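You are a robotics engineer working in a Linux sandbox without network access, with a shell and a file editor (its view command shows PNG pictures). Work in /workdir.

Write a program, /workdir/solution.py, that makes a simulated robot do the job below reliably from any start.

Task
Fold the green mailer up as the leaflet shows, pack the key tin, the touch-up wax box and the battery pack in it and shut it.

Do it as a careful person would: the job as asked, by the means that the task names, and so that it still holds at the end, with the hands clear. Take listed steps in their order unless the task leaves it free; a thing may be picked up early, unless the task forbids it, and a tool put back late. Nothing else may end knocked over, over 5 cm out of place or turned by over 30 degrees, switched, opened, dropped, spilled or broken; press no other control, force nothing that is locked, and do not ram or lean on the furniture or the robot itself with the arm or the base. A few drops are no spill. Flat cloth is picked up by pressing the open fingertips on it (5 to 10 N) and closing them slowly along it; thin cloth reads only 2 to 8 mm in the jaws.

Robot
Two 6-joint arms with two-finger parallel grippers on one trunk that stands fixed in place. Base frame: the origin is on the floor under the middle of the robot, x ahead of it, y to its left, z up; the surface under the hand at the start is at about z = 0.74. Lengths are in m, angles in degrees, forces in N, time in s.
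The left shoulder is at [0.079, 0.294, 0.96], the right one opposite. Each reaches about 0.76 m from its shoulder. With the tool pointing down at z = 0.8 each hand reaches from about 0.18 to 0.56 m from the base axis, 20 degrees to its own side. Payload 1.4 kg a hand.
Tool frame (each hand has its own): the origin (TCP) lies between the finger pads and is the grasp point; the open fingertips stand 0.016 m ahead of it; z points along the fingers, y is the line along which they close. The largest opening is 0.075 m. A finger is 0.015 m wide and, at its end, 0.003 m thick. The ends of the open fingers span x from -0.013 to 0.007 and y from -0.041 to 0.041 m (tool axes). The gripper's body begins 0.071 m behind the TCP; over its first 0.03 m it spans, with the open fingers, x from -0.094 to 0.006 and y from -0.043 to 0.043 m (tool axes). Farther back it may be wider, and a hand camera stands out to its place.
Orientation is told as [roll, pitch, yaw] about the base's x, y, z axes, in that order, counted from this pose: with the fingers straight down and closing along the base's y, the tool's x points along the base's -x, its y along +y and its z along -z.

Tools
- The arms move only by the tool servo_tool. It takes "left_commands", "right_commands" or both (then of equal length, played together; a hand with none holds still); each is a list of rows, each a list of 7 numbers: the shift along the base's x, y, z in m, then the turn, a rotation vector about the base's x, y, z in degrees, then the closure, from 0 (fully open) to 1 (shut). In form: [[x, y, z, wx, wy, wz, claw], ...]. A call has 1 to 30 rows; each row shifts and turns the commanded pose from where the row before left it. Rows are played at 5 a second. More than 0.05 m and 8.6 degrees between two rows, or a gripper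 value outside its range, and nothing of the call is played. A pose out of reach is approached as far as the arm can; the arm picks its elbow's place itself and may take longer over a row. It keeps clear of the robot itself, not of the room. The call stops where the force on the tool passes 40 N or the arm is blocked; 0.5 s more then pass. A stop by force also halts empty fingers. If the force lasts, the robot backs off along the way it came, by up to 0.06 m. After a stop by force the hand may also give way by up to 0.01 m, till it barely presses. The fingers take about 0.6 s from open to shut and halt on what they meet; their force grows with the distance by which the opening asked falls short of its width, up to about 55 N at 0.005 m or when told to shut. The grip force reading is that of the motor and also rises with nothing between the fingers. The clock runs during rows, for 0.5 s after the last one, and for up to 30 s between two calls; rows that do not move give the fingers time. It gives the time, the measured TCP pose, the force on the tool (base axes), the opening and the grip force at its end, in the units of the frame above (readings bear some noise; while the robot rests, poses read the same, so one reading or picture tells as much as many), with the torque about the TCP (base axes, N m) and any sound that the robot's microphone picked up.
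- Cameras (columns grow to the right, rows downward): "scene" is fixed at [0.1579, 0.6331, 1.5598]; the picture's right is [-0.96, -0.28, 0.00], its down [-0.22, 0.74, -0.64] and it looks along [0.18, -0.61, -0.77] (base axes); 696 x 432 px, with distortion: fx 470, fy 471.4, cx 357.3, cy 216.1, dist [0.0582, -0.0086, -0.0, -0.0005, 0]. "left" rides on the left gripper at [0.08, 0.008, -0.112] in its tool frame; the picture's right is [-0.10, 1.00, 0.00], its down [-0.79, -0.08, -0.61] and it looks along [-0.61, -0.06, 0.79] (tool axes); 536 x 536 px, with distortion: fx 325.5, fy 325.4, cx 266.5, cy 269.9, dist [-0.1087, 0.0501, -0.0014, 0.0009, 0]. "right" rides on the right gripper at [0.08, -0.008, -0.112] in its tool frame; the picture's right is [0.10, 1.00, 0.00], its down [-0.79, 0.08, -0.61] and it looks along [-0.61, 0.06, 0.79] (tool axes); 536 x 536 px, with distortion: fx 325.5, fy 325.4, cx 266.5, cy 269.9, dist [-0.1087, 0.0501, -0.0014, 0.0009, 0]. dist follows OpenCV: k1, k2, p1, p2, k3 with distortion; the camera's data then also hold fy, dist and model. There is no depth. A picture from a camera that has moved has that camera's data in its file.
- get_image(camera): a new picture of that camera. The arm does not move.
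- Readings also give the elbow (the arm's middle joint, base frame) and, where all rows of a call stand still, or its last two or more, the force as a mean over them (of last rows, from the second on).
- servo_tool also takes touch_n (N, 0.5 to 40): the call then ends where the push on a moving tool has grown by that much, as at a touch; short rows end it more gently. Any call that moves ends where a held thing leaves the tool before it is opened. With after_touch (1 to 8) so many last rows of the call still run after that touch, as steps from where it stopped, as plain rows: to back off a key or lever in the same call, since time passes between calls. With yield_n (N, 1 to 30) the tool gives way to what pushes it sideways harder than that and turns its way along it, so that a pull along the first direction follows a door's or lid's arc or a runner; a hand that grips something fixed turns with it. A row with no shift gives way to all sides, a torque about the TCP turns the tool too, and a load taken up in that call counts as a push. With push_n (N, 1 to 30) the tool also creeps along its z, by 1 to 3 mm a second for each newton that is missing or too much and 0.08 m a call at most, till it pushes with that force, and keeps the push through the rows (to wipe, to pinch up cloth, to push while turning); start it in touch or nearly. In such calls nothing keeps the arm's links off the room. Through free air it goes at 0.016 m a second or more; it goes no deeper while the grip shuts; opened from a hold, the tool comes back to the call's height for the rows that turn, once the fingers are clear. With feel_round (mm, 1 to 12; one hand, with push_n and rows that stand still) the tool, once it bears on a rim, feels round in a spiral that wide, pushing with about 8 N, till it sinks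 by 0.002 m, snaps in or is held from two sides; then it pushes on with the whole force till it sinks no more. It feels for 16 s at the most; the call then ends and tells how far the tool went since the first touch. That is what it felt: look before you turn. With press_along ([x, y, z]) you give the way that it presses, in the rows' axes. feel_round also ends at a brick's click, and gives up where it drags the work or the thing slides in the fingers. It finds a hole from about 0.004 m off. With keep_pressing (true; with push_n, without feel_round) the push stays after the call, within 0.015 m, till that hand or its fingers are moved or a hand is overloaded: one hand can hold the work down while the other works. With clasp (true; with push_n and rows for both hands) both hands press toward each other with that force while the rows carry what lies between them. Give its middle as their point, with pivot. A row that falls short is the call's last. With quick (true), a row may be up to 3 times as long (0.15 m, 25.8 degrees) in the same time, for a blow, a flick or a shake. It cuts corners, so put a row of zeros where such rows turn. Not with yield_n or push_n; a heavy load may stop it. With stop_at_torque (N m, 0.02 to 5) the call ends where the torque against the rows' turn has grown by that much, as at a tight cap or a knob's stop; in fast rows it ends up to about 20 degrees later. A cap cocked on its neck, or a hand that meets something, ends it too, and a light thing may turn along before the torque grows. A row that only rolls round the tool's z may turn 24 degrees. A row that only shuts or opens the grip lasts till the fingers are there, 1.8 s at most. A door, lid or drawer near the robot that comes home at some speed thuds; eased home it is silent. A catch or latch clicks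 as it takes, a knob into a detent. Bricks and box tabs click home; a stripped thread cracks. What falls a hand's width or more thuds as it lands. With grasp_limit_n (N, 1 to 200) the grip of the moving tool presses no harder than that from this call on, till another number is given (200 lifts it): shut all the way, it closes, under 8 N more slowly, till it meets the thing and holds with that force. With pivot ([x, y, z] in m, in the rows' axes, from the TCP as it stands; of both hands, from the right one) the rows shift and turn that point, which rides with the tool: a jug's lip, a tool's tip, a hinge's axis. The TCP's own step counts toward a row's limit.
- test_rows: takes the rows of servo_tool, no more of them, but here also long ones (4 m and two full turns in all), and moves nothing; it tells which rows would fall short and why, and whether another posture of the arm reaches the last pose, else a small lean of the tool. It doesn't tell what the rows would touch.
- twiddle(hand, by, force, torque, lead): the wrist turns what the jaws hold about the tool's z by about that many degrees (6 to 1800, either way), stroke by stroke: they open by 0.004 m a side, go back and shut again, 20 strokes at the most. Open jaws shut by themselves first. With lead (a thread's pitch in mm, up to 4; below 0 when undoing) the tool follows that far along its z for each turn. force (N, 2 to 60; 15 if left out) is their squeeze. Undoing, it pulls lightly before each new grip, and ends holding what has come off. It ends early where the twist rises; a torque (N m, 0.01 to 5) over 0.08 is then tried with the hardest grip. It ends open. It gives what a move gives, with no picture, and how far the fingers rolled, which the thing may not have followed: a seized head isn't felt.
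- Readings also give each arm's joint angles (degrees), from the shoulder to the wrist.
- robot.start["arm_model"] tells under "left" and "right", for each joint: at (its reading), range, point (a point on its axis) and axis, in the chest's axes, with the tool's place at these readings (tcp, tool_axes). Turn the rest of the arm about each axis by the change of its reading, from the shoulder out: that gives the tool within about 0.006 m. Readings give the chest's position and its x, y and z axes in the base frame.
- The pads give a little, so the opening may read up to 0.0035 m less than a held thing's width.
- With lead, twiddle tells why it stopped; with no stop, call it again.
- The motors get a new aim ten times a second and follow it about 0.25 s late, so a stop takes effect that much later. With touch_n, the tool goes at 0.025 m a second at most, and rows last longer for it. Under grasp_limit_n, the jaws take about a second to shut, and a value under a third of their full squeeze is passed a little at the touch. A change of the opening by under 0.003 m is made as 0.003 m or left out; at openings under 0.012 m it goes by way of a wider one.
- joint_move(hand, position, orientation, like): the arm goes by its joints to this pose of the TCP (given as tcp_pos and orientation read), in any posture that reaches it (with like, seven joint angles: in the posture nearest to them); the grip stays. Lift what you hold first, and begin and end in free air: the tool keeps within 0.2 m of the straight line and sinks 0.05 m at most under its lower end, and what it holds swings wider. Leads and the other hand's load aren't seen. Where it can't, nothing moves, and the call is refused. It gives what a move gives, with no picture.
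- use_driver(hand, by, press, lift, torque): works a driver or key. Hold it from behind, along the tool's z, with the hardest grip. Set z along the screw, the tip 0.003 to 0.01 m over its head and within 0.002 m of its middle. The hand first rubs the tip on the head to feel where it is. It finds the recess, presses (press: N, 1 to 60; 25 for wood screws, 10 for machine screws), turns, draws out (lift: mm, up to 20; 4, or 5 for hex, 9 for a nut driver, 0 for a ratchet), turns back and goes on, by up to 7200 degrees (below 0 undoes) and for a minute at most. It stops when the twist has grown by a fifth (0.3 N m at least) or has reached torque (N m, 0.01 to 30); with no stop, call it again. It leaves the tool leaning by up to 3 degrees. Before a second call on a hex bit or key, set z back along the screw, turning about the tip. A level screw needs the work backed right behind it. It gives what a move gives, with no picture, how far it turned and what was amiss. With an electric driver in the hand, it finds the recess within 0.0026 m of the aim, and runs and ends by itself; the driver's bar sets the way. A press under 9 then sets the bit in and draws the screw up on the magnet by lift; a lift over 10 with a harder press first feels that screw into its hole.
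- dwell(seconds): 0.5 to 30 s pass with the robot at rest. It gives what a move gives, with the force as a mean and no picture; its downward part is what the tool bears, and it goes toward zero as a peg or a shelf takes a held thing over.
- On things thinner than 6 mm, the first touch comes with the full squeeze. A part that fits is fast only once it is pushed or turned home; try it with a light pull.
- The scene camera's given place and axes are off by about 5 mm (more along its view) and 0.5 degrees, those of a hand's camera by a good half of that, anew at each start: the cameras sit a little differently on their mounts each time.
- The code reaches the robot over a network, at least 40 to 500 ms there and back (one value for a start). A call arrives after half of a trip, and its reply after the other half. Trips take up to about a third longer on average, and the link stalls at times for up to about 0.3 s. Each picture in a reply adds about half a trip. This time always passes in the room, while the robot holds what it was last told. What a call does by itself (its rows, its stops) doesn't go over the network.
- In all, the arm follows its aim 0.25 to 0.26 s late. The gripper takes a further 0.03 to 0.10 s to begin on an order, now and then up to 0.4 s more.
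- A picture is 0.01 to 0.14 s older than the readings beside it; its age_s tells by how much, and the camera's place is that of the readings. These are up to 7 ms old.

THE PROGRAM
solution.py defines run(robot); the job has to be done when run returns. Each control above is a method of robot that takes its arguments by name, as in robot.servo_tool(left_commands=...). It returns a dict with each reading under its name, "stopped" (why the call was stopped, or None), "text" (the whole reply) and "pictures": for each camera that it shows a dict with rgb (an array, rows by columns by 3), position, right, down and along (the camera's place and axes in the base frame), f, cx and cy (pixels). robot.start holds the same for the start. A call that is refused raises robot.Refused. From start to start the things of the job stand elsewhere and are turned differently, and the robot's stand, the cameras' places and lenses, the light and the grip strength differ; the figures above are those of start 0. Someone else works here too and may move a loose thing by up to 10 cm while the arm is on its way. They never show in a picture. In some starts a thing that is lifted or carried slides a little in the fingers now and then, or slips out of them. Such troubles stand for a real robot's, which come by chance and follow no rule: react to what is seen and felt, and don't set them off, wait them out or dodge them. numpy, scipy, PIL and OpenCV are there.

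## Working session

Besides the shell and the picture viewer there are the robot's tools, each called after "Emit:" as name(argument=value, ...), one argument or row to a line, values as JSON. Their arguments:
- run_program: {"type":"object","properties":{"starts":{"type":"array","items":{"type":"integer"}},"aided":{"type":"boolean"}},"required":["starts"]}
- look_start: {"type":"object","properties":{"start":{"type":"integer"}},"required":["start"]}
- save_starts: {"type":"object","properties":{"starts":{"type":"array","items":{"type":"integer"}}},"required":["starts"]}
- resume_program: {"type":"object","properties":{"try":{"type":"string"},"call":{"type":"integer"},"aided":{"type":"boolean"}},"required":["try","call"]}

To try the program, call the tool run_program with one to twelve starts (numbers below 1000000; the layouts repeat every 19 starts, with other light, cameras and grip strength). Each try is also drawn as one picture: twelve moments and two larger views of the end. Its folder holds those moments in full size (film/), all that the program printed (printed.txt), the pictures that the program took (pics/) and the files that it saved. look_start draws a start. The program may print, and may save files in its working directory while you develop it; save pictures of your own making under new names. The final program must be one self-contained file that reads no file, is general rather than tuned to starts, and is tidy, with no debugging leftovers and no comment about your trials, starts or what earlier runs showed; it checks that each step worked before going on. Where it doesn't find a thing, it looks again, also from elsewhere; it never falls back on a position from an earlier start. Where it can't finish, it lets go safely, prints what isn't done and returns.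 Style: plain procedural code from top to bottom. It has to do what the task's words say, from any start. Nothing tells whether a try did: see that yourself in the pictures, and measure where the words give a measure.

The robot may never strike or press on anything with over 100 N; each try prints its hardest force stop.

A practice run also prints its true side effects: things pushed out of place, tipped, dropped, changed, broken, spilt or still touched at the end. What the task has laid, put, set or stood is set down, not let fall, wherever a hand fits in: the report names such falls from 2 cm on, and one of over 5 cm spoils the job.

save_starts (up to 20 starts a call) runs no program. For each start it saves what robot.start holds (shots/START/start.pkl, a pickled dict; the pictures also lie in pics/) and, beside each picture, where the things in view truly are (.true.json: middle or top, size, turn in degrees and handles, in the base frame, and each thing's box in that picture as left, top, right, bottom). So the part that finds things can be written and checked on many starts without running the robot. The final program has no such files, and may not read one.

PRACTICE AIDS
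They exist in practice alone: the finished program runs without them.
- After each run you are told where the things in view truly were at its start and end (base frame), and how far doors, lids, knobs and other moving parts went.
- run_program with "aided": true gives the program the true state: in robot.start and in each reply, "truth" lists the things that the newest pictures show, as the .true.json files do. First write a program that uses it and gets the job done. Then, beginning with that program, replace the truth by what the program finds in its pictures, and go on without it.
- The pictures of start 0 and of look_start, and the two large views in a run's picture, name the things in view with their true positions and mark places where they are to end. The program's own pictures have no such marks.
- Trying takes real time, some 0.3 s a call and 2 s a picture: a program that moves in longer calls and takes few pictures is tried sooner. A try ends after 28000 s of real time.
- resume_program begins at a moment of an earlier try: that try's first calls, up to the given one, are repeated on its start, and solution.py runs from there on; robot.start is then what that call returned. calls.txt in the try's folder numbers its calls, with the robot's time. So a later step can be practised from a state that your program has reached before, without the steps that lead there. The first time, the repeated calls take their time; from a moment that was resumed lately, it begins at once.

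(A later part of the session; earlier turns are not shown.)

Emit:
run_program(
  starts=[0,1,2,3,4,5,9,13,14,16],
  aided=true,
)

```text
start 0: the program ran to its end; ended at 796 s after 497 calls; force stops 4, the hardest at 43 N; side effects: none; picture: runs/062_start0/film.png
truly, at the start (base frame, m): green mailer middle [0.24, 0.096, 0.741], turned -87.0 degrees; key tin middle [0.465, 0.377, 0.748], turned -8.0 degrees; green mailer inside top [0.244, 0.096, 0.743], turned -87.0 degrees; touch-up wax box middle [0.475, -0.162, 0.748], turned -1.0 degrees; battery pack middle [0.265, -0.217, 0.749], turned 80.0 degrees; green mailer left back ear middle [0.323, 0.222, 0.741], turned to 0.0 degrees (shut 90.0, open 0.0); green mailer right inner wall middle [0.251, -0.103, 0.741], turned to 0.0 degrees (shut 90.0, open 0.0); green mailer right back ear middle [0.336, -0.02, 0.741], turned to 0.0 degrees (shut 90.0, open 0.0); green mailer left lid wing middle [0.414, 0.216, 0.741], turned to 0.0 degrees (shut 90.0, open 0.0); green mailer right wall top middle [0.249, -0.069, 0.741], turned to 0.0 degrees (shut 90.0, open 0.0); green mailer right outer wall middle [0.247, -0.034, 0.741], turned to -0.0 degrees (shut 90.0, open 0.0); green mailer back wall middle [0.331, 0.101, 0.741], turned to -0.0 degrees (shut 90.0, open 0.0); green mailer left outer wall middle [0.233, 0.226, 0.741], turned to -0.0 degrees (shut 90.0, open 0.0); green mailer left wall top middle [0.232, 0.261, 0.741], turned to 0.0 degrees (shut 90.0, open 0.0); green mailer lid middle [0.419, 0.105, 0.741], turned to -0.0 degrees (shut 90.0, open 0.0); green mailer right lid wing middle [0.426, -0.005, 0.741], turned to 0.0 degrees (shut 90.0, open 0.0)
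truly, at the end (base frame, m): green mailer middle [0.372, 0.011, 0.741], turned -112.0 degrees; key tin middle [0.381, 0.054, 0.751], turned -18.0 degrees; green mailer inside top [0.376, 0.009, 0.743], turned -112.0 degrees; touch-up wax box middle [0.349, -0.047, 0.751], turned -18.0 degrees; battery pack middle [0.373, 0.003, 0.752], turned -20.0 degrees; green mailer right lid wing middle [0.384, -0.113, 0.863], turned to 1.4 degrees (shut 90.0, open 0.0); green mailer tuck flap middle [0.4, -0.001, 0.915], turned to 98.3 degrees (shut 90.0, open 0.0); green mailer left lid wing middle [0.436, 0.073, 0.863], turned to 103.0 degrees (shut 90.0, open 0.0); green mailer right wall top middle [0.336, -0.077, 0.805], turned to 86.0 degrees (shut 90.0, open 0.0); green mailer lid middle [0.426, -0.011, 0.862], turned to -0.3 degrees (shut 90.0, open 0.0); green mailer left wall top middle [0.408, 0.099, 0.804], turned to 92.9 degrees (shut 90.0, open 0.0); green mailer right outer wall middle [0.335, -0.08, 0.773], turned to 89.6 degrees (shut 90.0, open 0.0); green mailer right inner wall middle [0.337, -0.074, 0.774], turned to 93.4 degrees (shut 90.0, open 0.0); green mailer left front ear middle [0.378, 0.111, 0.772], turned to 89.5 degrees (shut 90.0, open 0.0); green mailer left outer wall middle [0.41, 0.102, 0.773], turned to 89.6 degrees (shut 90.0, open 0.0); green mailer left inner wall middle [0.407, 0.095, 0.773], turned to 86.4 degrees (shut 90.0, open 0.0)
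truly, parts that move: green mailer left back ear turns from 90 (shut) to 0 (open) degrees: 0 at the start, -18.8 to 167.5 on the way, 89.5 at the end; green mailer right inner wall turns from 90 (shut) to 0 (open) degrees: 0 at the start, 0 to 133.6 on the way, 93.4 at the end; green mailer right back ear turns from 90 (shut) to 0 (open) degrees: 0 at the start, -18.8 to 136.4 on the way, 89.5 at the end; green mailer left lid wing turns from 90 (shut) to 0 (open) degrees: 0 at the start, 0 to 172 on the way, 103 at the end; green mailer right wall top turns from 90 (shut) to 0 (open) degrees: 0 at the start, 0 to 89.3 on the way, 86 at the end; green mailer right outer wall turns from 90 (shut) to 0 (open) degrees: -0 at the start, -0.2 to 91.7 on the way, 89.6 at the end; green mailer back wall turns from 90 (shut) to 0 (open) degrees: -0 at the start, -0.5 to 146.4 on the way, 90.5 at the end; green mailer left outer wall turns from 90 (shut) to 0 (open) degrees: -0 at the start, -0.2 to 90.6 on the way, 89.6 at the end

start 1: the program ran to its end; ended at 556 s after 344 calls; force stops 1, the hardest at 40 N; side effects: none; picture: runs/062_start1/film.png
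truly, at the start (base frame, m): green mailer middle [0.419, -0.079, 0.741], turned -77.0 degrees; key tin middle [0.563, 0.252, 0.748], turned -163.0 degrees; green mailer inside top [0.423, -0.078, 0.743], turned -77.0 degrees; touch-up wax box middle [0.633, -0.272, 0.748], turned -86.0 degrees; battery pack middle [0.559, -0.3, 0.749], turned 115.0 degrees; green mailer left front ear middle [0.305, 0.019, 0.741], turned to -0.0 degrees (shut 90.0, open 0.0); green mailer left wall top middle [0.382, 0.082, 0.741], turned to 0.0 degrees (shut 90.0, open 0.0); green mailer left inner wall middle [0.374, 0.115, 0.741], turned to 0.0 degrees (shut 90.0, open 0.0); green mailer left outer wall middle [0.39, 0.048, 0.741], turned to -0.0 degrees (shut 90.0, open 0.0); green mailer front wall middle [0.331, -0.099, 0.741], turned to 0.0 degrees (shut 90.0, open 0.0); green mailer left back ear middle [0.479, 0.06, 0.741], turned to 0.0 degrees (shut 90.0, open 0.0); green mailer back wall middle [0.508, -0.058, 0.741], turned to -0.0 degrees (shut 90.0, open 0.0); green mailer right front ear middle [0.36, -0.217, 0.741], turned to -0.0 degrees (shut 90.0, open 0.0); green mailer left lid wing middle [0.57, 0.07, 0.741], turned to 0.0 degrees (shut 90.0, open 0.0); green mailer right inner wall middle [0.464, -0.273, 0.741], turned to 0.0 degrees (shut 90.0, open 0.0); green mailer right outer wall middle [0.449, -0.205, 0.741], turned to -0.0 degrees (shut 90.0, open 0.0)
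truly, at the end (base frame, m): green mailer middle [0.434, 0.01, 0.741], turned -86.0 degrees; key tin middle [0.563, 0.252, 0.748], turned -163.0 degrees; green mailer inside top [0.438, 0.011, 0.743], turned -86.0 degrees; touch-up wax box middle [0.633, -0.272, 0.748], turned -86.0 degrees; battery pack middle [0.557, -0.325, 0.749], turned 179.0 degrees; green mailer left wall top middle [0.427, 0.105, 0.805], turned to 81.8 degrees (shut 90.0, open 0.0); green mailer left lid wing middle [0.488, 0.124, 0.863], turned to 0.0 degrees (shut 90.0, open 0.0); green mailer right wall top middle [0.44, -0.085, 0.805], turned to 87.3 degrees (shut 90.0, open 0.0); green mailer left front ear middle [0.394, 0.103, 0.772], turned to 89.5 degrees (shut 90.0, open 0.0); green mailer tuck flap middle [0.497, 0.014, 0.947], turned to -0.6 degrees (shut 90.0, open 0.0); green mailer right lid wing middle [0.501, -0.096, 0.863], turned to 1.9 degrees (shut 90.0, open 0.0); green mailer left inner wall middle [0.428, 0.102, 0.774], turned to 97.5 degrees (shut 90.0, open 0.0); green mailer left outer wall middle [0.427, 0.109, 0.773], turned to 89.6 degrees (shut 90.0, open 0.0); green mailer right front ear middle [0.407, -0.087, 0.772], turned to 89.5 degrees (shut 90.0, open 0.0); green mailer lid middle [0.495, 0.014, 0.862], turned to -0.3 degrees (shut 90.0, open 0.0); green mailer front wall middle [0.374, 0.006, 0.773], turned to 89.1 degrees (shut 90.0, open 0.0)
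truly, parts that move: green mailer left front ear turns from 90 (shut) to 0 (open) degrees: -0 at the start, -61.5 to 165.4 on the way, 89.5 at the end; green mailer left wall top turns from 90 (shut) to 0 (open) degrees: 0 at the start, -0.1 to 82.9 on the way, 81.8 at the end; green mailer left inner wall turns from 90 (shut) to 0 (open) degrees: 0 at the start, 0 to 135.3 on the way, 97.5 at the end; green mailer left outer wall turns from 90 (shut) to 0 (open) degrees: -0 at the start, -0.2 to 90.5 on the way, 89.6 at the end; green mailer front wall turns from 90 (shut) to 0 (open) degrees: 0 at the start, 0 to 156.1 on the way, 89.1 at the end; green mailer left back ear turns from 90 (shut) to 0 (open) degrees: 0 at the start, -19.4 to 165.6 on the way, 89.5 at the end; green mailer back wall turns from 90 (shut) to 0 (open) degrees: -0 at the start, -0.5 to 146.6 on the way, 89.1 at the end; green mailer right front ear turns from 90 (shut) to 0 (open) degrees: -0 at the start, -61.5 to 152 on the way, 89.5 at the end

start 2: the program ran to its end; ended at 646 s after 441 calls; force stops 2, the hardest at 43 N; side effects: none; picture: runs/062_start2/film.png
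truly, at the start (base frame, m): green mailer middle [0.29, 0.026, 0.741], turned -88.0 degrees; key tin middle [0.283, 0.321, 0.748], turned 159.0 degrees; green mailer inside top [0.294, 0.026, 0.743], turned -88.0 degrees; touch-up wax box middle [0.518, -0.183, 0.748], turned 160.0 degrees; battery pack middle [0.311, -0.276, 0.749], turned 158.0 degrees; green mailer right wall top middle [0.295, -0.139, 0.741], turned to 0.0 degrees (shut 90.0, open 0.0); green mailer right inner wall middle [0.297, -0.173, 0.741], turned to 0.0 degrees (shut 90.0, open 0.0); green mailer right outer wall middle [0.294, -0.104, 0.741], turned to -0.0 degrees (shut 90.0, open 0.0); green mailer left outer wall middle [0.286, 0.156, 0.741], turned to -0.0 degrees (shut 90.0, open 0.0); green mailer left back ear middle [0.375, 0.15, 0.741], turned to 0.0 degrees (shut 90.0, open 0.0); green mailer left wall top middle [0.285, 0.19, 0.741], turned to 0.0 degrees (shut 90.0, open 0.0); green mailer right back ear middle [0.383, -0.093, 0.741], turned to 0.0 degrees (shut 90.0, open 0.0); green mailer back wall middle [0.381, 0.029, 0.741], turned to -0.0 degrees (shut 90.0, open 0.0); green mailer right front ear middle [0.205, -0.098, 0.741], turned to -0.0 degrees (shut 90.0, open 0.0); green mailer left inner wall middle [0.284, 0.225, 0.741], turned to 0.0 degrees (shut 90.0, open 0.0); green mailer left front ear middle [0.197, 0.144, 0.741], turned to -0.0 degrees (shut 90.0, open 0.0)
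truly, at the end (base frame, m): green mailer middle [0.338, 0.19, 0.813], turned -102.0 degrees; key tin middle [0.409, 0.314, 0.748], turned -165.0 degrees; green mailer inside top [0.338, 0.189, 0.808], turned -102.0 degrees; touch-up wax box middle [0.413, -0.01, 0.748], turned -161.0 degrees; battery pack middle [0.404, 0.035, 0.752], turned -174.0 degrees; green mailer front wall middle [0.38, 0.181, 0.864], turned to 89.6 degrees (shut 90.0, open 0.0); green mailer right front ear middle [0.355, 0.089, 0.838], turned to 89.5 degrees (shut 90.0, open 0.0); green mailer right inner wall middle [0.351, 0.093, 0.805], turned to 101.1 degrees (shut 90.0, open 0.0); green mailer right outer wall middle [0.348, 0.087, 0.806], turned to 89.7 degrees (shut 90.0, open 0.0); green mailer right wall top middle [0.38, 0.084, 0.799], turned to 78.1 degrees (shut 90.0, open 0.0); green mailer right back ear middle [0.341, 0.092, 0.774], turned to 89.5 degrees (shut 90.0, open 0.0); green mailer back wall middle [0.356, 0.186, 0.748], turned to 90.2 degrees (shut 90.0, open 0.0); green mailer left inner wall middle [0.387, 0.273, 0.806], turned to 91.0 degrees (shut 90.0, open 0.0); green mailer left outer wall middle [0.388, 0.28, 0.806], turned to 89.6 degrees (shut 90.0, open 0.0); green mailer right lid wing middle [0.42, 0.06, 0.742], turned to -0.0 degrees (shut 90.0, open 0.0); green mailer lid middle [0.442, 0.168, 0.742], turned to 12.4 degrees (shut 90.0, open 0.0)
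truly, parts that move: green mailer right wall top turns from 90 (shut) to 0 (open) degrees: 0 at the start, 0 to 81.3 on the way, 78.1 at the end; green mailer right inner wall turns from 90 (shut) to 0 (open) degrees: 0 at the start, 0 to 130.5 on the way, 101.1 at the end; green mailer right outer wall turns from 90 (shut) to 0 (open) degrees: -0 at the start, -0.1 to 90.5 on the way, 89.7 at the end; green mailer left outer wall turns from 90 (shut) to 0 (open) degrees: -0 at the start, -1.7 to 90.6 on the way, 89.6 at the end; green mailer left back ear turns from 90 (shut) to 0 (open) degrees: 0 at the start, -22.3 to 164.4 on the way, 89.5 at the end; green mailer left wall top turns from 90 (shut) to 0 (open) degrees: 0 at the start, -0.8 to 90.7 on the way, 88.4 at the end; green mailer right back ear turns from 90 (shut) to 0 (open) degrees: 0 at the start, -22.3 to 138.7 on the way, 89.5 at the end; green mailer back wall turns from 90 (shut) to 0 (open) degrees: -0 at the start, -0.4 to 147.6 on the way, 90.2 at the end

start 3: the program ran to its end; ended at 708 s after 413 calls; force stops 1, the hardest at 46 N; side effects: none; picture: runs/062_start3/film.png
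truly, at the start (base frame, m): green mailer middle [0.325, -0.006, 0.741], turned -79.0 degrees; key tin middle [0.537, 0.262, 0.748], turned -125.0 degrees; green mailer inside top [0.329, -0.005, 0.743], turned -79.0 degrees; touch-up wax box middle [0.478, -0.2, 0.748], turned 99.0 degrees; battery pack middle [0.559, -0.153, 0.749], turned -157.0 degrees; green mailer left back ear middle [0.39, 0.13, 0.741], turned to 0.0 degrees (shut 90.0, open 0.0); green mailer left wall top middle [0.294, 0.156, 0.741], turned to 0.0 degrees (shut 90.0, open 0.0); green mailer left inner wall middle [0.287, 0.19, 0.741], turned to 0.0 degrees (shut 90.0, open 0.0); green mailer left outer wall middle [0.3, 0.122, 0.741], turned to -0.0 degrees (shut 90.0, open 0.0); green mailer left lid wing middle [0.481, 0.136, 0.741], turned to 0.0 degrees (shut 90.0, open 0.0); green mailer left front ear middle [0.215, 0.096, 0.741], turned to -0.0 degrees (shut 90.0, open 0.0); green mailer back wall middle [0.414, 0.011, 0.741], turned to -0.0 degrees (shut 90.0, open 0.0); green mailer lid middle [0.501, 0.028, 0.741], turned to -0.0 degrees (shut 90.0, open 0.0); green mailer front wall middle [0.236, -0.023, 0.741], turned to 0.0 degrees (shut 90.0, open 0.0); green mailer tuck flap middle [0.585, 0.044, 0.741], turned to -0.0 degrees (shut 90.0, open 0.0); green mailer right back ear middle [0.435, -0.108, 0.741], turned to 0.0 degrees (shut 90.0, open 0.0)
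truly, at the end (base frame, m): green mailer middle [0.272, 0.062, 0.807], turned -110.0 degrees; key tin middle [0.392, 0.161, 0.748], turned 2.0 degrees; green mailer inside top [0.274, 0.061, 0.803], turned -110.0 degrees; touch-up wax box middle [0.372, 0.002, 0.757], turned 1.0 degrees; battery pack middle [0.358, 0.054, 0.761], turned 172.0 degrees; green mailer left front ear middle [0.33, 0.139, 0.848], turned to 89.5 degrees (shut 90.0, open 0.0); green mailer front wall middle [0.297, 0.048, 0.867], turned to 90.0 degrees (shut 90.0, open 0.0); green mailer left inner wall middle [0.334, 0.136, 0.815], turned to 101.0 degrees (shut 90.0, open 0.0); green mailer left outer wall middle [0.335, 0.143, 0.815], turned to 89.7 degrees (shut 90.0, open 0.0); green mailer left wall top middle [0.364, 0.129, 0.816], turned to 78.2 degrees (shut 90.0, open 0.0); green mailer right front ear middle [0.266, -0.04, 0.834], turned to 89.5 degrees (shut 90.0, open 0.0); green mailer right wall top middle [0.299, -0.05, 0.803], turned to 86.0 degrees (shut 90.0, open 0.0); green mailer right outer wall middle [0.268, -0.042, 0.801], turned to 89.6 degrees (shut 90.0, open 0.0); green mailer right lid wing middle [0.352, -0.081, 0.743], turned to 2.1 degrees (shut 90.0, open 0.0); green mailer back wall middle [0.306, 0.054, 0.749], turned to 88.7 degrees (shut 90.0, open 0.0); green mailer left lid wing middle [0.427, 0.126, 0.758], turned to 1.5 degrees (shut 90.0, open 0.0)
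truly, parts that move: green mailer left back ear turns from 90 (shut) to 0 (open) degrees: 0 at the start, -26.1 to 164.4 on the way, 89.5 at the end; green mailer left wall top turns from 90 (shut) to 0 (open) degrees: 0 at the start, -1.2 to 81.1 on the way, 78.2 at the end; green mailer left inner wall turns from 90 (shut) to 0 (open) degrees: 0 at the start, 0 to 137.1 on the way, 101 at the end; green mailer left outer wall turns from 90 (shut) to 0 (open) degrees: -0 at the start, -1.5 to 90.5 on the way, 89.7 at the end; green mailer left lid wing turns from 90 (shut) to 0 (open) degrees: 0 at the start, 0 to 3.3 on the way, 1.5 at the end; green mailer left front ear turns from 90 (shut) to 0 (open) degrees: -0 at the start, -68.7 to 152.7 on the way, 89.5 at the end; green mailer back wall turns from 90 (shut) to 0 (open) degrees: -0 at the start, -0.5 to 148.8 on the way, 88.7 at the end; green mailer lid turns from 90 (shut) to 0 (open) degrees: -0 at the start, -10.6 to 8 on the way, -1.4 at the end

start 4: the program ran to its end; ended at 349 s after 203 calls; force stops 0; side effects: none; picture: runs/062_start4/film.png
truly, at the start (base frame, m): green mailer middle [0.251, -0.054, 0.741], turned -76.0 degrees; key tin middle [0.389, 0.256, 0.748], turned -6.0 degrees; green mailer inside top [0.255, -0.053, 0.743], turned -76.0 degrees; touch-up wax box middle [0.561, -0.239, 0.748], turned -22.0 degrees; battery pack middle [0.558, -0.108, 0.749], turned 126.0 degrees; green mailer left back ear middle [0.308, 0.085, 0.741], turned to 0.0 degrees (shut 90.0, open 0.0); green mailer right inner wall middle [0.3, -0.247, 0.741], turned to 0.0 degrees (shut 90.0, open 0.0); green mailer left lid wing middle [0.399, 0.097, 0.741], turned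 to 0.0 degrees (shut 90.0, open 0.0); green mailer right wall top middle [0.291, -0.214, 0.741], turned to 0.0 degrees (shut 90.0, open 0.0); green mailer right back ear middle [0.367, -0.15, 0.741], turned to 0.0 degrees (shut 90.0, open 0.0); green mailer right outer wall middle [0.283, -0.18, 0.741], turned to -0.0 degrees (shut 90.0, open 0.0); green mailer left outer wall middle [0.219, 0.072, 0.741], turned to -0.0 degrees (shut 90.0, open 0.0); green mailer back wall middle [0.339, -0.032, 0.741], turned to -0.0 degrees (shut 90.0, open 0.0); green mailer left wall top middle [0.211, 0.106, 0.741], turned to 0.0 degrees (shut 90.0, open 0.0); green mailer lid middle [0.425, -0.011, 0.741], turned to -0.0 degrees (shut 90.0, open 0.0); green mailer left inner wall middle [0.202, 0.139, 0.741], turned to 0.0 degrees (shut 90.0, open 0.0)
truly, at the end (base frame, m): green mailer middle [0.245, 0.104, 0.742], turned -117.0 degrees; key tin middle [0.39, 0.341, 0.748], turned 0.0 degrees; green mailer inside top [0.249, 0.102, 0.743], turned -117.0 degrees; touch-up wax box middle [0.561, -0.239, 0.748], turned -22.0 degrees; battery pack middle [0.503, -0.286, 0.749], turned 179.0 degrees; green mailer right lid wing middle [0.33, -0.064, 0.818], turned to 7.6 degrees (shut 90.0, open 0.0); green mailer tuck flap middle [0.443, 0.001, 0.865], turned to 0.1 degrees (shut 90.0, open 0.0); green mailer lid middle [0.382, 0.033, 0.815], turned to -4.1 degrees (shut 90.0, open 0.0); green mailer right back ear middle [0.262, -0.041, 0.761], turned to 1.2 degrees (shut 90.0, open 0.0); green mailer left lid wing middle [0.433, 0.131, 0.816], turned to 0.1 degrees (shut 90.0, open 0.0); green mailer left back ear middle [0.374, 0.174, 0.761], turned to 0.7 degrees (shut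 90.0, open 0.0); green mailer left inner wall middle [0.336, 0.28, 0.753], turned to 12.6 degrees (shut 90.0, open 0.0); green mailer left outer wall middle [0.305, 0.219, 0.743], turned to 2.7 degrees (shut 90.0, open 0.0); green mailer left wall top middle [0.321, 0.25, 0.745], turned to -0.7 degrees (shut 90.0, open 0.0); green mailer back wall middle [0.319, 0.065, 0.762], turned to 39.8 degrees (shut 90.0, open 0.0); green mailer left front ear middle [0.222, 0.252, 0.748], turned to 1.2 degrees (shut 90.0, open 0.0)
truly, parts that move: green mailer left back ear turns from 90 (shut) to 0 (open) degrees: 0 at the start, -5.2 to 1.6 on the way, 0.7 at the end; green mailer right inner wall turns from 90 (shut) to 0 (open) degrees: 0 at the start, 0 to 59.3 on the way, 22.2 at the end; green mailer left lid wing turns from 90 (shut) to 0 (open) degrees: 0 at the start, 0 to 0.2 on the way, 0.1 at the end; green mailer right wall top turns from 90 (shut) to 0 (open) degrees: 0 at the start, 0 to 7.2 on the way, 0.5 at the end; green mailer right back ear turns from 90 (shut) to 0 (open) degrees: 0 at the start, -1.1 to 2 on the way, 1.2 at the end; green mailer right outer wall turns from 90 (shut) to 0 (open) degrees: -0 at the start, -2.3 to 0.2 on the way, -2.3 at the end; green mailer left outer wall turns from 90 (shut) to 0 (open) degrees: -0 at the start, -0.2 to 13.9 on the way, 2.7 at the end; green mailer back wall turns from 90 (shut) to 0 (open) degrees: -0 at the start, -0.6 to 92 on the way, 39.8 at the end

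start 5: the program ran to its end; ended at 454 s after 247 calls; force stops 0; side effects: none; picture: runs/062_start5/film.png
truly, at the start (base frame, m): green mailer middle [0.338, -0.061, 0.741], turned -76.0 degrees; key tin middle [0.561, 0.175, 0.748], turned -81.0 degrees; green mailer inside top [0.342, -0.06, 0.743], turned -76.0 degrees; touch-up wax box middle [0.254, -0.253, 0.748], turned 150.0 degrees; battery pack middle [0.581, -0.269, 0.749], turned -49.0 degrees; green mailer left outer wall middle [0.306, 0.065, 0.741], turned to -0.0 degrees (shut 90.0, open 0.0); green mailer left wall top middle [0.297, 0.099, 0.741], turned to 0.0 degrees (shut 90.0, open 0.0); green mailer left front ear middle [0.221, 0.035, 0.741], turned to -0.0 degrees (shut 90.0, open 0.0); green mailer left inner wall middle [0.289, 0.132, 0.741], turned to 0.0 degrees (shut 90.0, open 0.0); green mailer left back ear middle [0.394, 0.079, 0.741], turned to 0.0 degrees (shut 90.0, open 0.0); green mailer right front ear middle [0.281, -0.2, 0.741], turned to -0.0 degrees (shut 90.0, open 0.0); green mailer right inner wall middle [0.387, -0.254, 0.741], turned to 0.0 degrees (shut 90.0, open 0.0); green mailer right wall top middle [0.378, -0.221, 0.741], turned to 0.0 degrees (shut 90.0, open 0.0); green mailer front wall middle [0.25, -0.083, 0.741], turned to 0.0 degrees (shut 90.0, open 0.0); green mailer right outer wall middle [0.37, -0.187, 0.741], turned to -0.0 degrees (shut 90.0, open 0.0); green mailer back wall middle [0.426, -0.038, 0.741], turned to -0.0 degrees (shut 90.0, open 0.0)
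truly, at the end (base frame, m): green mailer middle [0.386, 0.017, 0.742], turned -99.0 degrees; key tin middle [0.557, 0.217, 0.748], turned -1.0 degrees; green mailer inside top [0.39, 0.016, 0.743], turned -99.0 degrees; touch-up wax box middle [0.361, -0.334, 0.748], turned -180.0 degrees; battery pack middle [0.581, -0.269, 0.749], turned -49.0 degrees; green mailer right lid wing middle [0.458, -0.106, 0.858], turned to 1.3 degrees (shut 90.0, open 0.0); green mailer tuck flap middle [0.497, 0.0, 0.94], turned to 0.5 degrees (shut 90.0, open 0.0); green mailer left lid wing middle [0.492, 0.112, 0.858], turned to 0.1 degrees (shut 90.0, open 0.0); green mailer lid middle [0.475, 0.003, 0.858], turned to 0.8 degrees (shut 90.0, open 0.0); green mailer left front ear middle [0.329, 0.146, 0.769], turned to -22.2 degrees (shut 90.0, open 0.0); green mailer right front ear middle [0.292, -0.089, 0.769], turned to -24.3 degrees (shut 90.0, open 0.0); green mailer right back ear middle [0.439, -0.113, 0.769], turned to -13.2 degrees (shut 90.0, open 0.0); green mailer right inner wall middle [0.356, -0.176, 0.757], turned to 27.4 degrees (shut 90.0, open 0.0); green mailer front wall middle [0.32, 0.027, 0.772], turned to 75.7 degrees (shut 90.0, open 0.0); green mailer right outer wall middle [0.366, -0.112, 0.742], turned to -0.0 degrees (shut 90.0, open 0.0); green mailer right wall top middle [0.36, -0.146, 0.742], turned to 0.9 degrees (shut 90.0, open 0.0)
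truly, parts that move: green mailer left outer wall turns from 90 (shut) to 0 (open) degrees: -0 at the start, -0.2 to 5.5 on the way, 0.1 at the end; green mailer left wall top turns from 90 (shut) to 0 (open) degrees: 0 at the start, -0.6 to 7.9 on the way, 0.9 at the end; green mailer left front ear turns from 90 (shut) to 0 (open) degrees: -0 at the start, -62.7 to 3.5 on the way, -22.2 at the end; green mailer left inner wall turns from 90 (shut) to 0 (open) degrees: 0 at the start, 0 to 67.2 on the way, 30.8 at the end; green mailer left back ear turns from 90 (shut) to 0 (open) degrees: 0 at the start, -26.9 to 0.1 on the way, -13.2 at the end; green mailer right front ear turns from 90 (shut) to 0 (open) degrees: -0 at the start, -62.7 to -0 on the way, -24.3 at the end; green mailer right inner wall turns from 90 (shut) to 0 (open) degrees: 0 at the start, 0 to 61.8 on the way, 27.4 at the end; green mailer right wall top turns from 90 (shut) to 0 (open) degrees: 0 at the start, 0 to 7.7 on the way, 0.9 at the end

start 9: the program ran to its end; ended at 403 s after 226 calls; force stops 0; side effects: none; picture: runs/062_start9/film.png
truly, at the start (base frame, m): green mailer middle [0.359, -0.065, 0.741], turned -111.0 degrees; key tin middle [0.607, 0.198, 0.748], turned -10.0 degrees; green mailer inside top [0.362, -0.066, 0.743], turned -111.0 degrees; touch-up wax box middle [0.598, -0.312, 0.748], turned -135.0 degrees; battery pack middle [0.377, -0.333, 0.749], turned -64.0 degrees; green mailer front wall middle [0.275, -0.032, 0.741], turned to 0.0 degrees (shut 90.0, open 0.0); green mailer left front ear middle [0.319, 0.08, 0.741], turned to -0.0 degrees (shut 90.0, open 0.0); green mailer right wall top middle [0.299, -0.219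, 0.741], turned to 0.0 degrees (shut 90.0, open 0.0); green mailer right outer wall middle [0.312, -0.186, 0.741], turned to -0.0 degrees (shut 90.0, open 0.0); green mailer right inner wall middle [0.287, -0.251, 0.741], turned to 0.0 degrees (shut 90.0, open 0.0); green mailer right back ear middle [0.398, -0.21, 0.741], turned to 0.0 degrees (shut 90.0, open 0.0); green mailer left outer wall middle [0.406, 0.056, 0.741], turned to -0.0 degrees (shut 90.0, open 0.0); green mailer right front ear middle [0.232, -0.146, 0.741], turned to -0.0 degrees (shut 90.0, open 0.0); green mailer left wall top middle [0.418, 0.089, 0.741], turned to 0.0 degrees (shut 90.0, open 0.0); green mailer right lid wing middle [0.487, -0.233, 0.741], turned to 0.0 degrees (shut 90.0, open 0.0); green mailer back wall middle [0.443, -0.098, 0.741], turned to -0.0 degrees (shut 90.0, open 0.0)
truly, at the end (base frame, m): green mailer middle [0.39, 0.031, 0.742], turned -98.0 degrees; key tin middle [0.607, 0.198, 0.748], turned -10.0 degrees; green mailer inside top [0.394, 0.031, 0.743], turned -98.0 degrees; touch-up wax box middle [0.598, -0.312, 0.748], turned -135.0 degrees; battery pack middle [0.377, -0.333, 0.749], turned -64.0 degrees; green mailer right lid wing middle [0.465, -0.09, 0.858], turned to 3.9 degrees (shut 90.0, open 0.0); green mailer tuck flap middle [0.504, 0.016, 0.939], turned to -0.1 degrees (shut 90.0, open 0.0); green mailer left lid wing middle [0.497, 0.128, 0.858], turned to 0.1 degrees (shut 90.0, open 0.0); green mailer left front ear middle [0.33, 0.16, 0.769], turned to -24.5 degrees (shut 90.0, open 0.0); green mailer lid middle [0.481, 0.019, 0.857], turned to 0.8 degrees (shut 90.0, open 0.0); green mailer right front ear middle [0.298, -0.076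, 0.769], turned to -25.2 degrees (shut 90.0, open 0.0); green mailer right back ear middle [0.445, -0.098, 0.769], turned to -10.3 degrees (shut 90.0, open 0.0); green mailer right inner wall middle [0.363, -0.162, 0.756], turned to 27.6 degrees (shut 90.0, open 0.0); green mailer front wall middle [0.324, 0.04, 0.772], turned to 77.2 degrees (shut 90.0, open 0.0); green mailer right outer wall middle [0.372, -0.097, 0.742], turned to -0.0 degrees (shut 90.0, open 0.0); green mailer left inner wall middle [0.416, 0.223, 0.759], turned to 33.0 degrees (shut 90.0, open 0.0)
truly, parts that move: green mailer front wall turns from 90 (shut) to 0 (open) degrees: 0 at the start, 0 to 156 on the way, 77.2 at the end; green mailer left front ear turns from 90 (shut) to 0 (open) degrees: -0 at the start, -61 to 3.4 on the way, -24.5 at the end; green mailer right wall top turns from 90 (shut) to 0 (open) degrees: 0 at the start, 0 to 7 on the way, 0.8 at the end; green mailer right outer wall turns from 90 (shut) to 0 (open) degrees: -0 at the start, -0.1 to 0.6 on the way, -0 at the end; green mailer right inner wall turns from 90 (shut) to 0 (open) degrees: 0 at the start, 0 to 61.3 on the way, 27.6 at the end; green mailer right back ear turns from 90 (shut) to 0 (open) degrees: 0 at the start, -20.1 to 0.1 on the way, -10.3 at the end; green mailer left outer wall turns from 90 (shut) to 0 (open) degrees: -0 at the start, -0.2 to 7.8 on the way, 0.1 at the end; green mailer right front ear turns from 90 (shut) to 0 (open) degrees: -0 at the start, -61 to -0 on the way, -25.2 at the end

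start 13: the program ran to its end; ended at 705 s after 470 calls; force stops 0; side effects: none; picture: runs/062_start13/film.png
truly, at the start (base frame, m): green mailer middle [0.474, 0.061, 0.741], turned -125.0 degrees; key tin middle [0.701, 0.202, 0.748], turned -72.0 degrees; green mailer inside top [0.477, 0.058, 0.743], turned -125.0 degrees; touch-up wax box middle [0.633, -0.235, 0.748], turned 163.0 degrees; battery pack middle [0.516, -0.231, 0.749], turned 73.0 degrees; green mailer front wall middle [0.4, 0.113, 0.741], turned to 0.0 degrees (shut 90.0, open 0.0); green mailer right front ear middle [0.331, 0.013, 0.741], turned to -0.0 degrees (shut 90.0, open 0.0); green mailer left front ear middle [0.471, 0.211, 0.741], turned to -0.0 degrees (shut 90.0, open 0.0); green mailer right outer wall middle [0.399, -0.046, 0.741], turned to -0.0 degrees (shut 90.0, open 0.0); green mailer right wall top middle [0.379, -0.074, 0.741], turned to 0.0 degrees (shut 90.0, open 0.0); green mailer right inner wall middle [0.359, -0.102, 0.741], turned to 0.0 degrees (shut 90.0, open 0.0); green mailer left outer wall middle [0.549, 0.167, 0.741], turned to -0.0 degrees (shut 90.0, open 0.0); green mailer back wall middle [0.548, 0.008, 0.741], turned to -0.0 degrees (shut 90.0, open 0.0); green mailer left wall top middle [0.569, 0.195, 0.741], turned to 0.0 degrees (shut 90.0, open 0.0); green mailer right back ear middle [0.477, -0.09, 0.741], turned to 0.0 degrees (shut 90.0, open 0.0); green mailer left inner wall middle [0.589, 0.223, 0.741], turned to 0.0 degrees (shut 90.0, open 0.0)
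truly, at the end (base frame, m): green mailer middle [0.362, 0.007, 0.741], turned -115.0 degrees; key tin middle [0.377, 0.049, 0.751], turned -20.0 degrees; green mailer inside top [0.365, 0.005, 0.743], turned -115.0 degrees; touch-up wax box middle [0.335, -0.046, 0.751], turned 159.0 degrees; battery pack middle [0.36, -0.002, 0.752], turned -22.0 degrees; green mailer right lid wing middle [0.367, -0.117, 0.863], turned to 1.4 degrees (shut 90.0, open 0.0); green mailer tuck flap middle [0.388, -0.005, 0.916], turned to 95.7 degrees (shut 90.0, open 0.0); green mailer left lid wing middle [0.428, 0.066, 0.862], turned to 103.1 degrees (shut 90.0, open 0.0); green mailer right wall top middle [0.322, -0.08, 0.805], turned to 85.4 degrees (shut 90.0, open 0.0); green mailer lid middle [0.414, -0.018, 0.862], turned to 0.2 degrees (shut 90.0, open 0.0); green mailer left wall top middle [0.402, 0.093, 0.805], turned to 79.6 degrees (shut 90.0, open 0.0); green mailer right outer wall middle [0.32, -0.083, 0.773], turned to 89.6 degrees (shut 90.0, open 0.0); green mailer right inner wall middle [0.323, -0.076, 0.774], turned to 94.0 degrees (shut 90.0, open 0.0); green mailer left front ear middle [0.372, 0.107, 0.772], turned to 89.5 degrees (shut 90.0, open 0.0); green mailer left inner wall middle [0.4, 0.09, 0.775], turned to 99.6 degrees (shut 90.0, open 0.0); green mailer left outer wall middle [0.403, 0.096, 0.773], turned to 89.6 degrees (shut 90.0, open 0.0)
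truly, parts that move: green mailer front wall turns from 90 (shut) to 0 (open) degrees: 0 at the start, 0 to 155.9 on the way, 89.5 at the end; green mailer right front ear turns from 90 (shut) to 0 (open) degrees: -0 at the start, -60.2 to 148.1 on the way, 89.5 at the end; green mailer left front ear turns from 90 (shut) to 0 (open) degrees: -0 at the start, -60.2 to 165.8 on the way, 89.5 at the end; green mailer right outer wall turns from 90 (shut) to 0 (open) degrees: -0 at the start, -0.1 to 90.6 on the way, 89.6 at the end; green mailer right wall top turns from 90 (shut) to 0 (open) degrees: 0 at the start, -0.1 to 87.5 on the way, 85.4 at the end; green mailer right inner wall turns from 90 (shut) to 0 (open) degrees: 0 at the start, -0.1 to 134.4 on the way, 94 at the end; green mailer left outer wall turns from 90 (shut) to 0 (open) degrees: -0 at the start, -1.5 to 90.5 on the way, 89.6 at the end; green mailer back wall turns from 90 (shut) to 0 (open) degrees: -0 at the start, -0.8 to 147.9 on the way, 90.6 at the end

start 14: the program ran to its end; ended at 825 s after 462 calls; force stops 0; side effects: none; picture: runs/062_start14/film.png
truly, at the start (base frame, m): green mailer middle [0.418, 0.091, 0.741], turned -86.0 degrees; key tin middle [0.619, 0.364, 0.748], turned -122.0 degrees; green mailer inside top [0.422, 0.091, 0.743], turned -86.0 degrees; touch-up wax box middle [0.583, -0.169, 0.748], turned 126.0 degrees; battery pack middle [0.332, -0.146, 0.749], turned -42.0 degrees; green mailer right front ear middle [0.338, -0.036, 0.741], turned to -0.0 degrees (shut 90.0, open 0.0); green mailer left front ear middle [0.321, 0.205, 0.741], turned to -0.0 degrees (shut 90.0, open 0.0); green mailer left outer wall middle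 [0.409, 0.221, 0.741], turned to -0.0 degrees (shut 90.0, open 0.0); green mailer front wall middle [0.328, 0.085, 0.741], turned to 0.0 degrees (shut 90.0, open 0.0); green mailer left wall top middle [0.406, 0.256, 0.741], turned to 0.0 degrees (shut 90.0, open 0.0); green mailer right wall top middle [0.43, -0.073, 0.741], turned to 0.0 degrees (shut 90.0, open 0.0); green mailer right inner wall middle [0.433, -0.108, 0.741], turned to 0.0 degrees (shut 90.0, open 0.0); green mailer right outer wall middle [0.428, -0.039, 0.741], turned to -0.0 degrees (shut 90.0, open 0.0); green mailer left inner wall middle [0.404, 0.29, 0.741], turned to 0.0 degrees (shut 90.0, open 0.0); green mailer left back ear middle [0.498, 0.218, 0.741], turned to 0.0 degrees (shut 90.0, open 0.0); green mailer back wall middle [0.509, 0.098, 0.741], turned to -0.0 degrees (shut 90.0, open 0.0)
truly, at the end (base frame, m): green mailer middle [0.369, 0.025, 0.741], turned -116.0 degrees; key tin middle [0.382, 0.069, 0.751], turned 159.0 degrees; green mailer inside top [0.372, 0.023, 0.743], turned -116.0 degrees; touch-up wax box middle [0.34, -0.027, 0.751], turned -21.0 degrees; battery pack middle [0.366, 0.015, 0.752], turned -25.0 degrees; green mailer right lid wing middle [0.372, -0.1, 0.863], turned to 1.3 degrees (shut 90.0, open 0.0); green mailer tuck flap middle [0.396, 0.012, 0.915], turned to 97.7 degrees (shut 90.0, open 0.0); green mailer left lid wing middle [0.436, 0.083, 0.863], turned to 103.1 degrees (shut 90.0, open 0.0); green mailer right wall top middle [0.327, -0.061, 0.805], turned to 80.0 degrees (shut 90.0, open 0.0); green mailer lid middle [0.421, -0.001, 0.862], turned to -0.2 degrees (shut 90.0, open 0.0); green mailer left wall top middle [0.411,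 0.11, 0.805], turned to 80.8 degrees (shut 90.0, open 0.0); green mailer right inner wall middle [0.329, -0.057, 0.775], turned to 99.2 degrees (shut 90.0, open 0.0); green mailer right outer wall middle [0.326, -0.064, 0.773], turned to 89.6 degrees (shut 90.0, open 0.0); green mailer left front ear middle [0.381, 0.125, 0.772], turned to 89.5 degrees (shut 90.0, open 0.0); green mailer front wall middle [0.316, 0.051, 0.773], turned to 89.5 degrees (shut 90.0, open 0.0); green mailer left inner wall middle [0.409, 0.107, 0.775], turned to 98.5 degrees (shut 90.0, open 0.0)
truly, parts that move: green mailer right front ear turns from 90 (shut) to 0 (open) degrees: -0 at the start, -68.4 to 150 on the way, 89.5 at the end; green mailer left front ear turns from 90 (shut) to 0 (open) degrees: -0 at the start, -68.4 to 154.3 on the way, 89.5 at the end; green mailer left outer wall turns from 90 (shut) to 0 (open) degrees: -0 at the start, -0.2 to 90.5 on the way, 89.6 at the end; green mailer front wall turns from 90 (shut) to 0 (open) degrees: 0 at the start, 0 to 158.3 on the way, 89.5 at the end; green mailer left wall top turns from 90 (shut) to 0 (open) degrees: 0 at the start, -0.8 to 81.7 on the way, 80.8 at the end; green mailer right wall top turns from 90 (shut) to 0 (open) degrees: 0 at the start, 0 to 83.7 on the way, 80 at the end; green mailer right inner wall turns from 90 (shut) to 0 (open) degrees: 0 at the start, 0 to 133.1 on the way, 99.2 at the end; green mailer right outer wall turns from 90 (shut) to 0 (open) degrees: -0 at the start, -0.1 to 90.5 on the way, 89.6 at the end

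start 16: the program ran to its end; ended at 771 s after 518 calls; force stops 0; side effects: none; picture: runs/062_start16/film.png
truly, at the start (base frame, m): green mailer middle [0.297, -0.061, 0.741], turned -105.0 degrees; key tin middle [0.462, 0.174, 0.748], turned 67.0 degrees; green mailer inside top [0.301, -0.062, 0.743], turned -105.0 degrees; touch-up wax box middle [0.586, -0.296, 0.748], turned 82.0 degrees; battery pack middle [0.458, -0.311, 0.749], turned -120.0 degrees; green mailer right back ear middle [0.351, -0.201, 0.741], turned to 0.0 degrees (shut 90.0, open 0.0); green mailer left outer wall middle [0.332, 0.065, 0.741], turned to -0.0 degrees (shut 90.0, open 0.0); green mailer left front ear middle [0.244, 0.08, 0.741], turned to -0.0 degrees (shut 90.0, open 0.0); green mailer right outer wall middle [0.263, -0.186, 0.741], turned to -0.0 degrees (shut 90.0, open 0.0); green mailer right wall top middle [0.253, -0.22, 0.741], turned to 0.0 degrees (shut 90.0, open 0.0); green mailer front wall middle [0.21, -0.037, 0.741], turned to 0.0 degrees (shut 90.0, open 0.0); green mailer left wall top middle [0.341, 0.098, 0.741], turned to 0.0 degrees (shut 90.0, open 0.0); green mailer right inner wall middle [0.244, -0.253, 0.741], turned to 0.0 degrees (shut 90.0, open 0.0); green mailer right lid wing middle [0.441, -0.215, 0.741], turned to 0.0 degrees (shut 90.0, open 0.0); green mailer left inner wall middle [0.35, 0.131, 0.741], turned to 0.0 degrees (shut 90.0, open 0.0); green mailer left back ear middle [0.415, 0.032, 0.741], turned to 0.0 degrees (shut 90.0, open 0.0)
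truly, at the end (base frame, m): green mailer middle [0.432, -0.004, 0.741], turned -80.0 degrees; key tin middle [0.414, 0.032, 0.751], turned 17.0 degrees; touch-up wax box middle [0.437, -0.064, 0.751], turned 11.0 degrees; battery pack middle [0.435, -0.013, 0.752], turned -166.0 degrees; green mailer left wall top middle [0.416, 0.09, 0.805], turned to 78.5 degrees (shut 90.0, open 0.0); green mailer left lid wing middle [0.414, 0.076, 0.798], turned to 102.2 degrees (shut 90.0, open 0.0); green mailer right wall top middle [0.448, -0.098, 0.805], turned to 83.6 degrees (shut 90.0, open 0.0); green mailer right lid wing middle [0.442, -0.087, 0.797], turned to 98.5 degrees (shut 90.0, open 0.0); green mailer tuck flap middle [0.379, -0.013, 0.807], turned to 101.6 degrees (shut 90.0, open 0.0); green mailer lid middle [0.435, -0.004, 0.82], turned to 73.7 degrees (shut 90.0, open 0.0); green mailer left inner wall middle [0.417, 0.086, 0.775], turned to 100.7 degrees (shut 90.0, open 0.0); green mailer left outer wall middle [0.416, 0.093, 0.773], turned to 89.7 degrees (shut 90.0, open 0.0); green mailer right front ear middle [0.416, -0.103, 0.772], turned to 89.5 degrees (shut 90.0, open 0.0); green mailer right inner wall middle [0.448, -0.094, 0.774], turned to 95.7 degrees (shut 90.0, open 0.0); green mailer right outer wall middle [0.449, -0.101, 0.773], turned to 89.6 degrees (shut 90.0, open 0.0); green mailer front wall middle [0.374, -0.014, 0.773], turned to 89.3 degrees (shut 90.0, open 0.0)
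truly, parts that move: green mailer right back ear turns from 90 (shut) to 0 (open) degrees: 0 at the start, -19.5 to 142.8 on the way, 89.5 at the end; green mailer left outer wall turns from 90 (shut) to 0 (open) degrees: -0 at the start, -0.3 to 90.5 on the way, 89.7 at the end; green mailer left front ear turns from 90 (shut) to 0 (open) degrees: -0 at the start, -65.4 to 168.9 on the way, 89.5 at the end; green mailer right outer wall turns from 90 (shut) to 0 (open) degrees: -0 at the start, -0.1 to 92.4 on the way, 89.6 at the end; green mailer right wall top turns from 90 (shut) to 0 (open) degrees: 0 at the start, 0 to 86.1 on the way, 83.6 at the end; green mailer front wall turns from 90 (shut) to 0 (open) degrees: 0 at the start, 0 to 157.4 on the way, 89.3 at the end; green mailer left wall top turns from 90 (shut) to 0 (open) degrees: 0 at the start, -0.6 to 80.9 on the way, 78.5 at the end; green mailer right inner wall turns from 90 (shut) to 0 (open) degrees: 0 at the start, 0 to 126.8 on the way, 95.7 at the end
```

```bash
cd /workdir; ls; ls runs | tail -15; wc -l src/*.py; cat dev/lg.sh
```

```text
dev
old
pics
runs
shots
solution.py
src
start0
v
060_start2
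060_start3
060_start5
060_start9
061_start5
062_start0
062_start1
062_start13
062_start14
062_start16
062_start2
062_start3
062_start4
062_start5
062_start9
   126 src/a_kin.py
   156 src/b_model.py
   258 src/c_vision.py
   201 src/d_motion.py
   137 src/dry.py
    33 src/dry_hooks.py
    22 src/e9.py
   220 src/e_find.py
   473 src/f_fold.py
   184 src/g_pack.py
    17 src/geo.py
   128 src/h_close.py
    21 src/t1.py
     6 src/t9.py
    86 src/x_dev.py
   156 src/z_run.py
  2224 total
#!/bin/bash
# lg.sh RUN_START from-pattern lines
f=/workdir/runs/$1/log.txt
sed -n "/$2/,\$p" $f | head -${3:-40} | sed 's/\.0*\([] ]\)/\1/g; s/\([0-9]\)\.[0-9]\([] ]\)/\1\2/g; s/  */ /g; s/\[ /[/g; s/ gap0.0//; s/hand out of reach, approached as far as the arm can/OOR/' | cut -c1-${4:-170}
```

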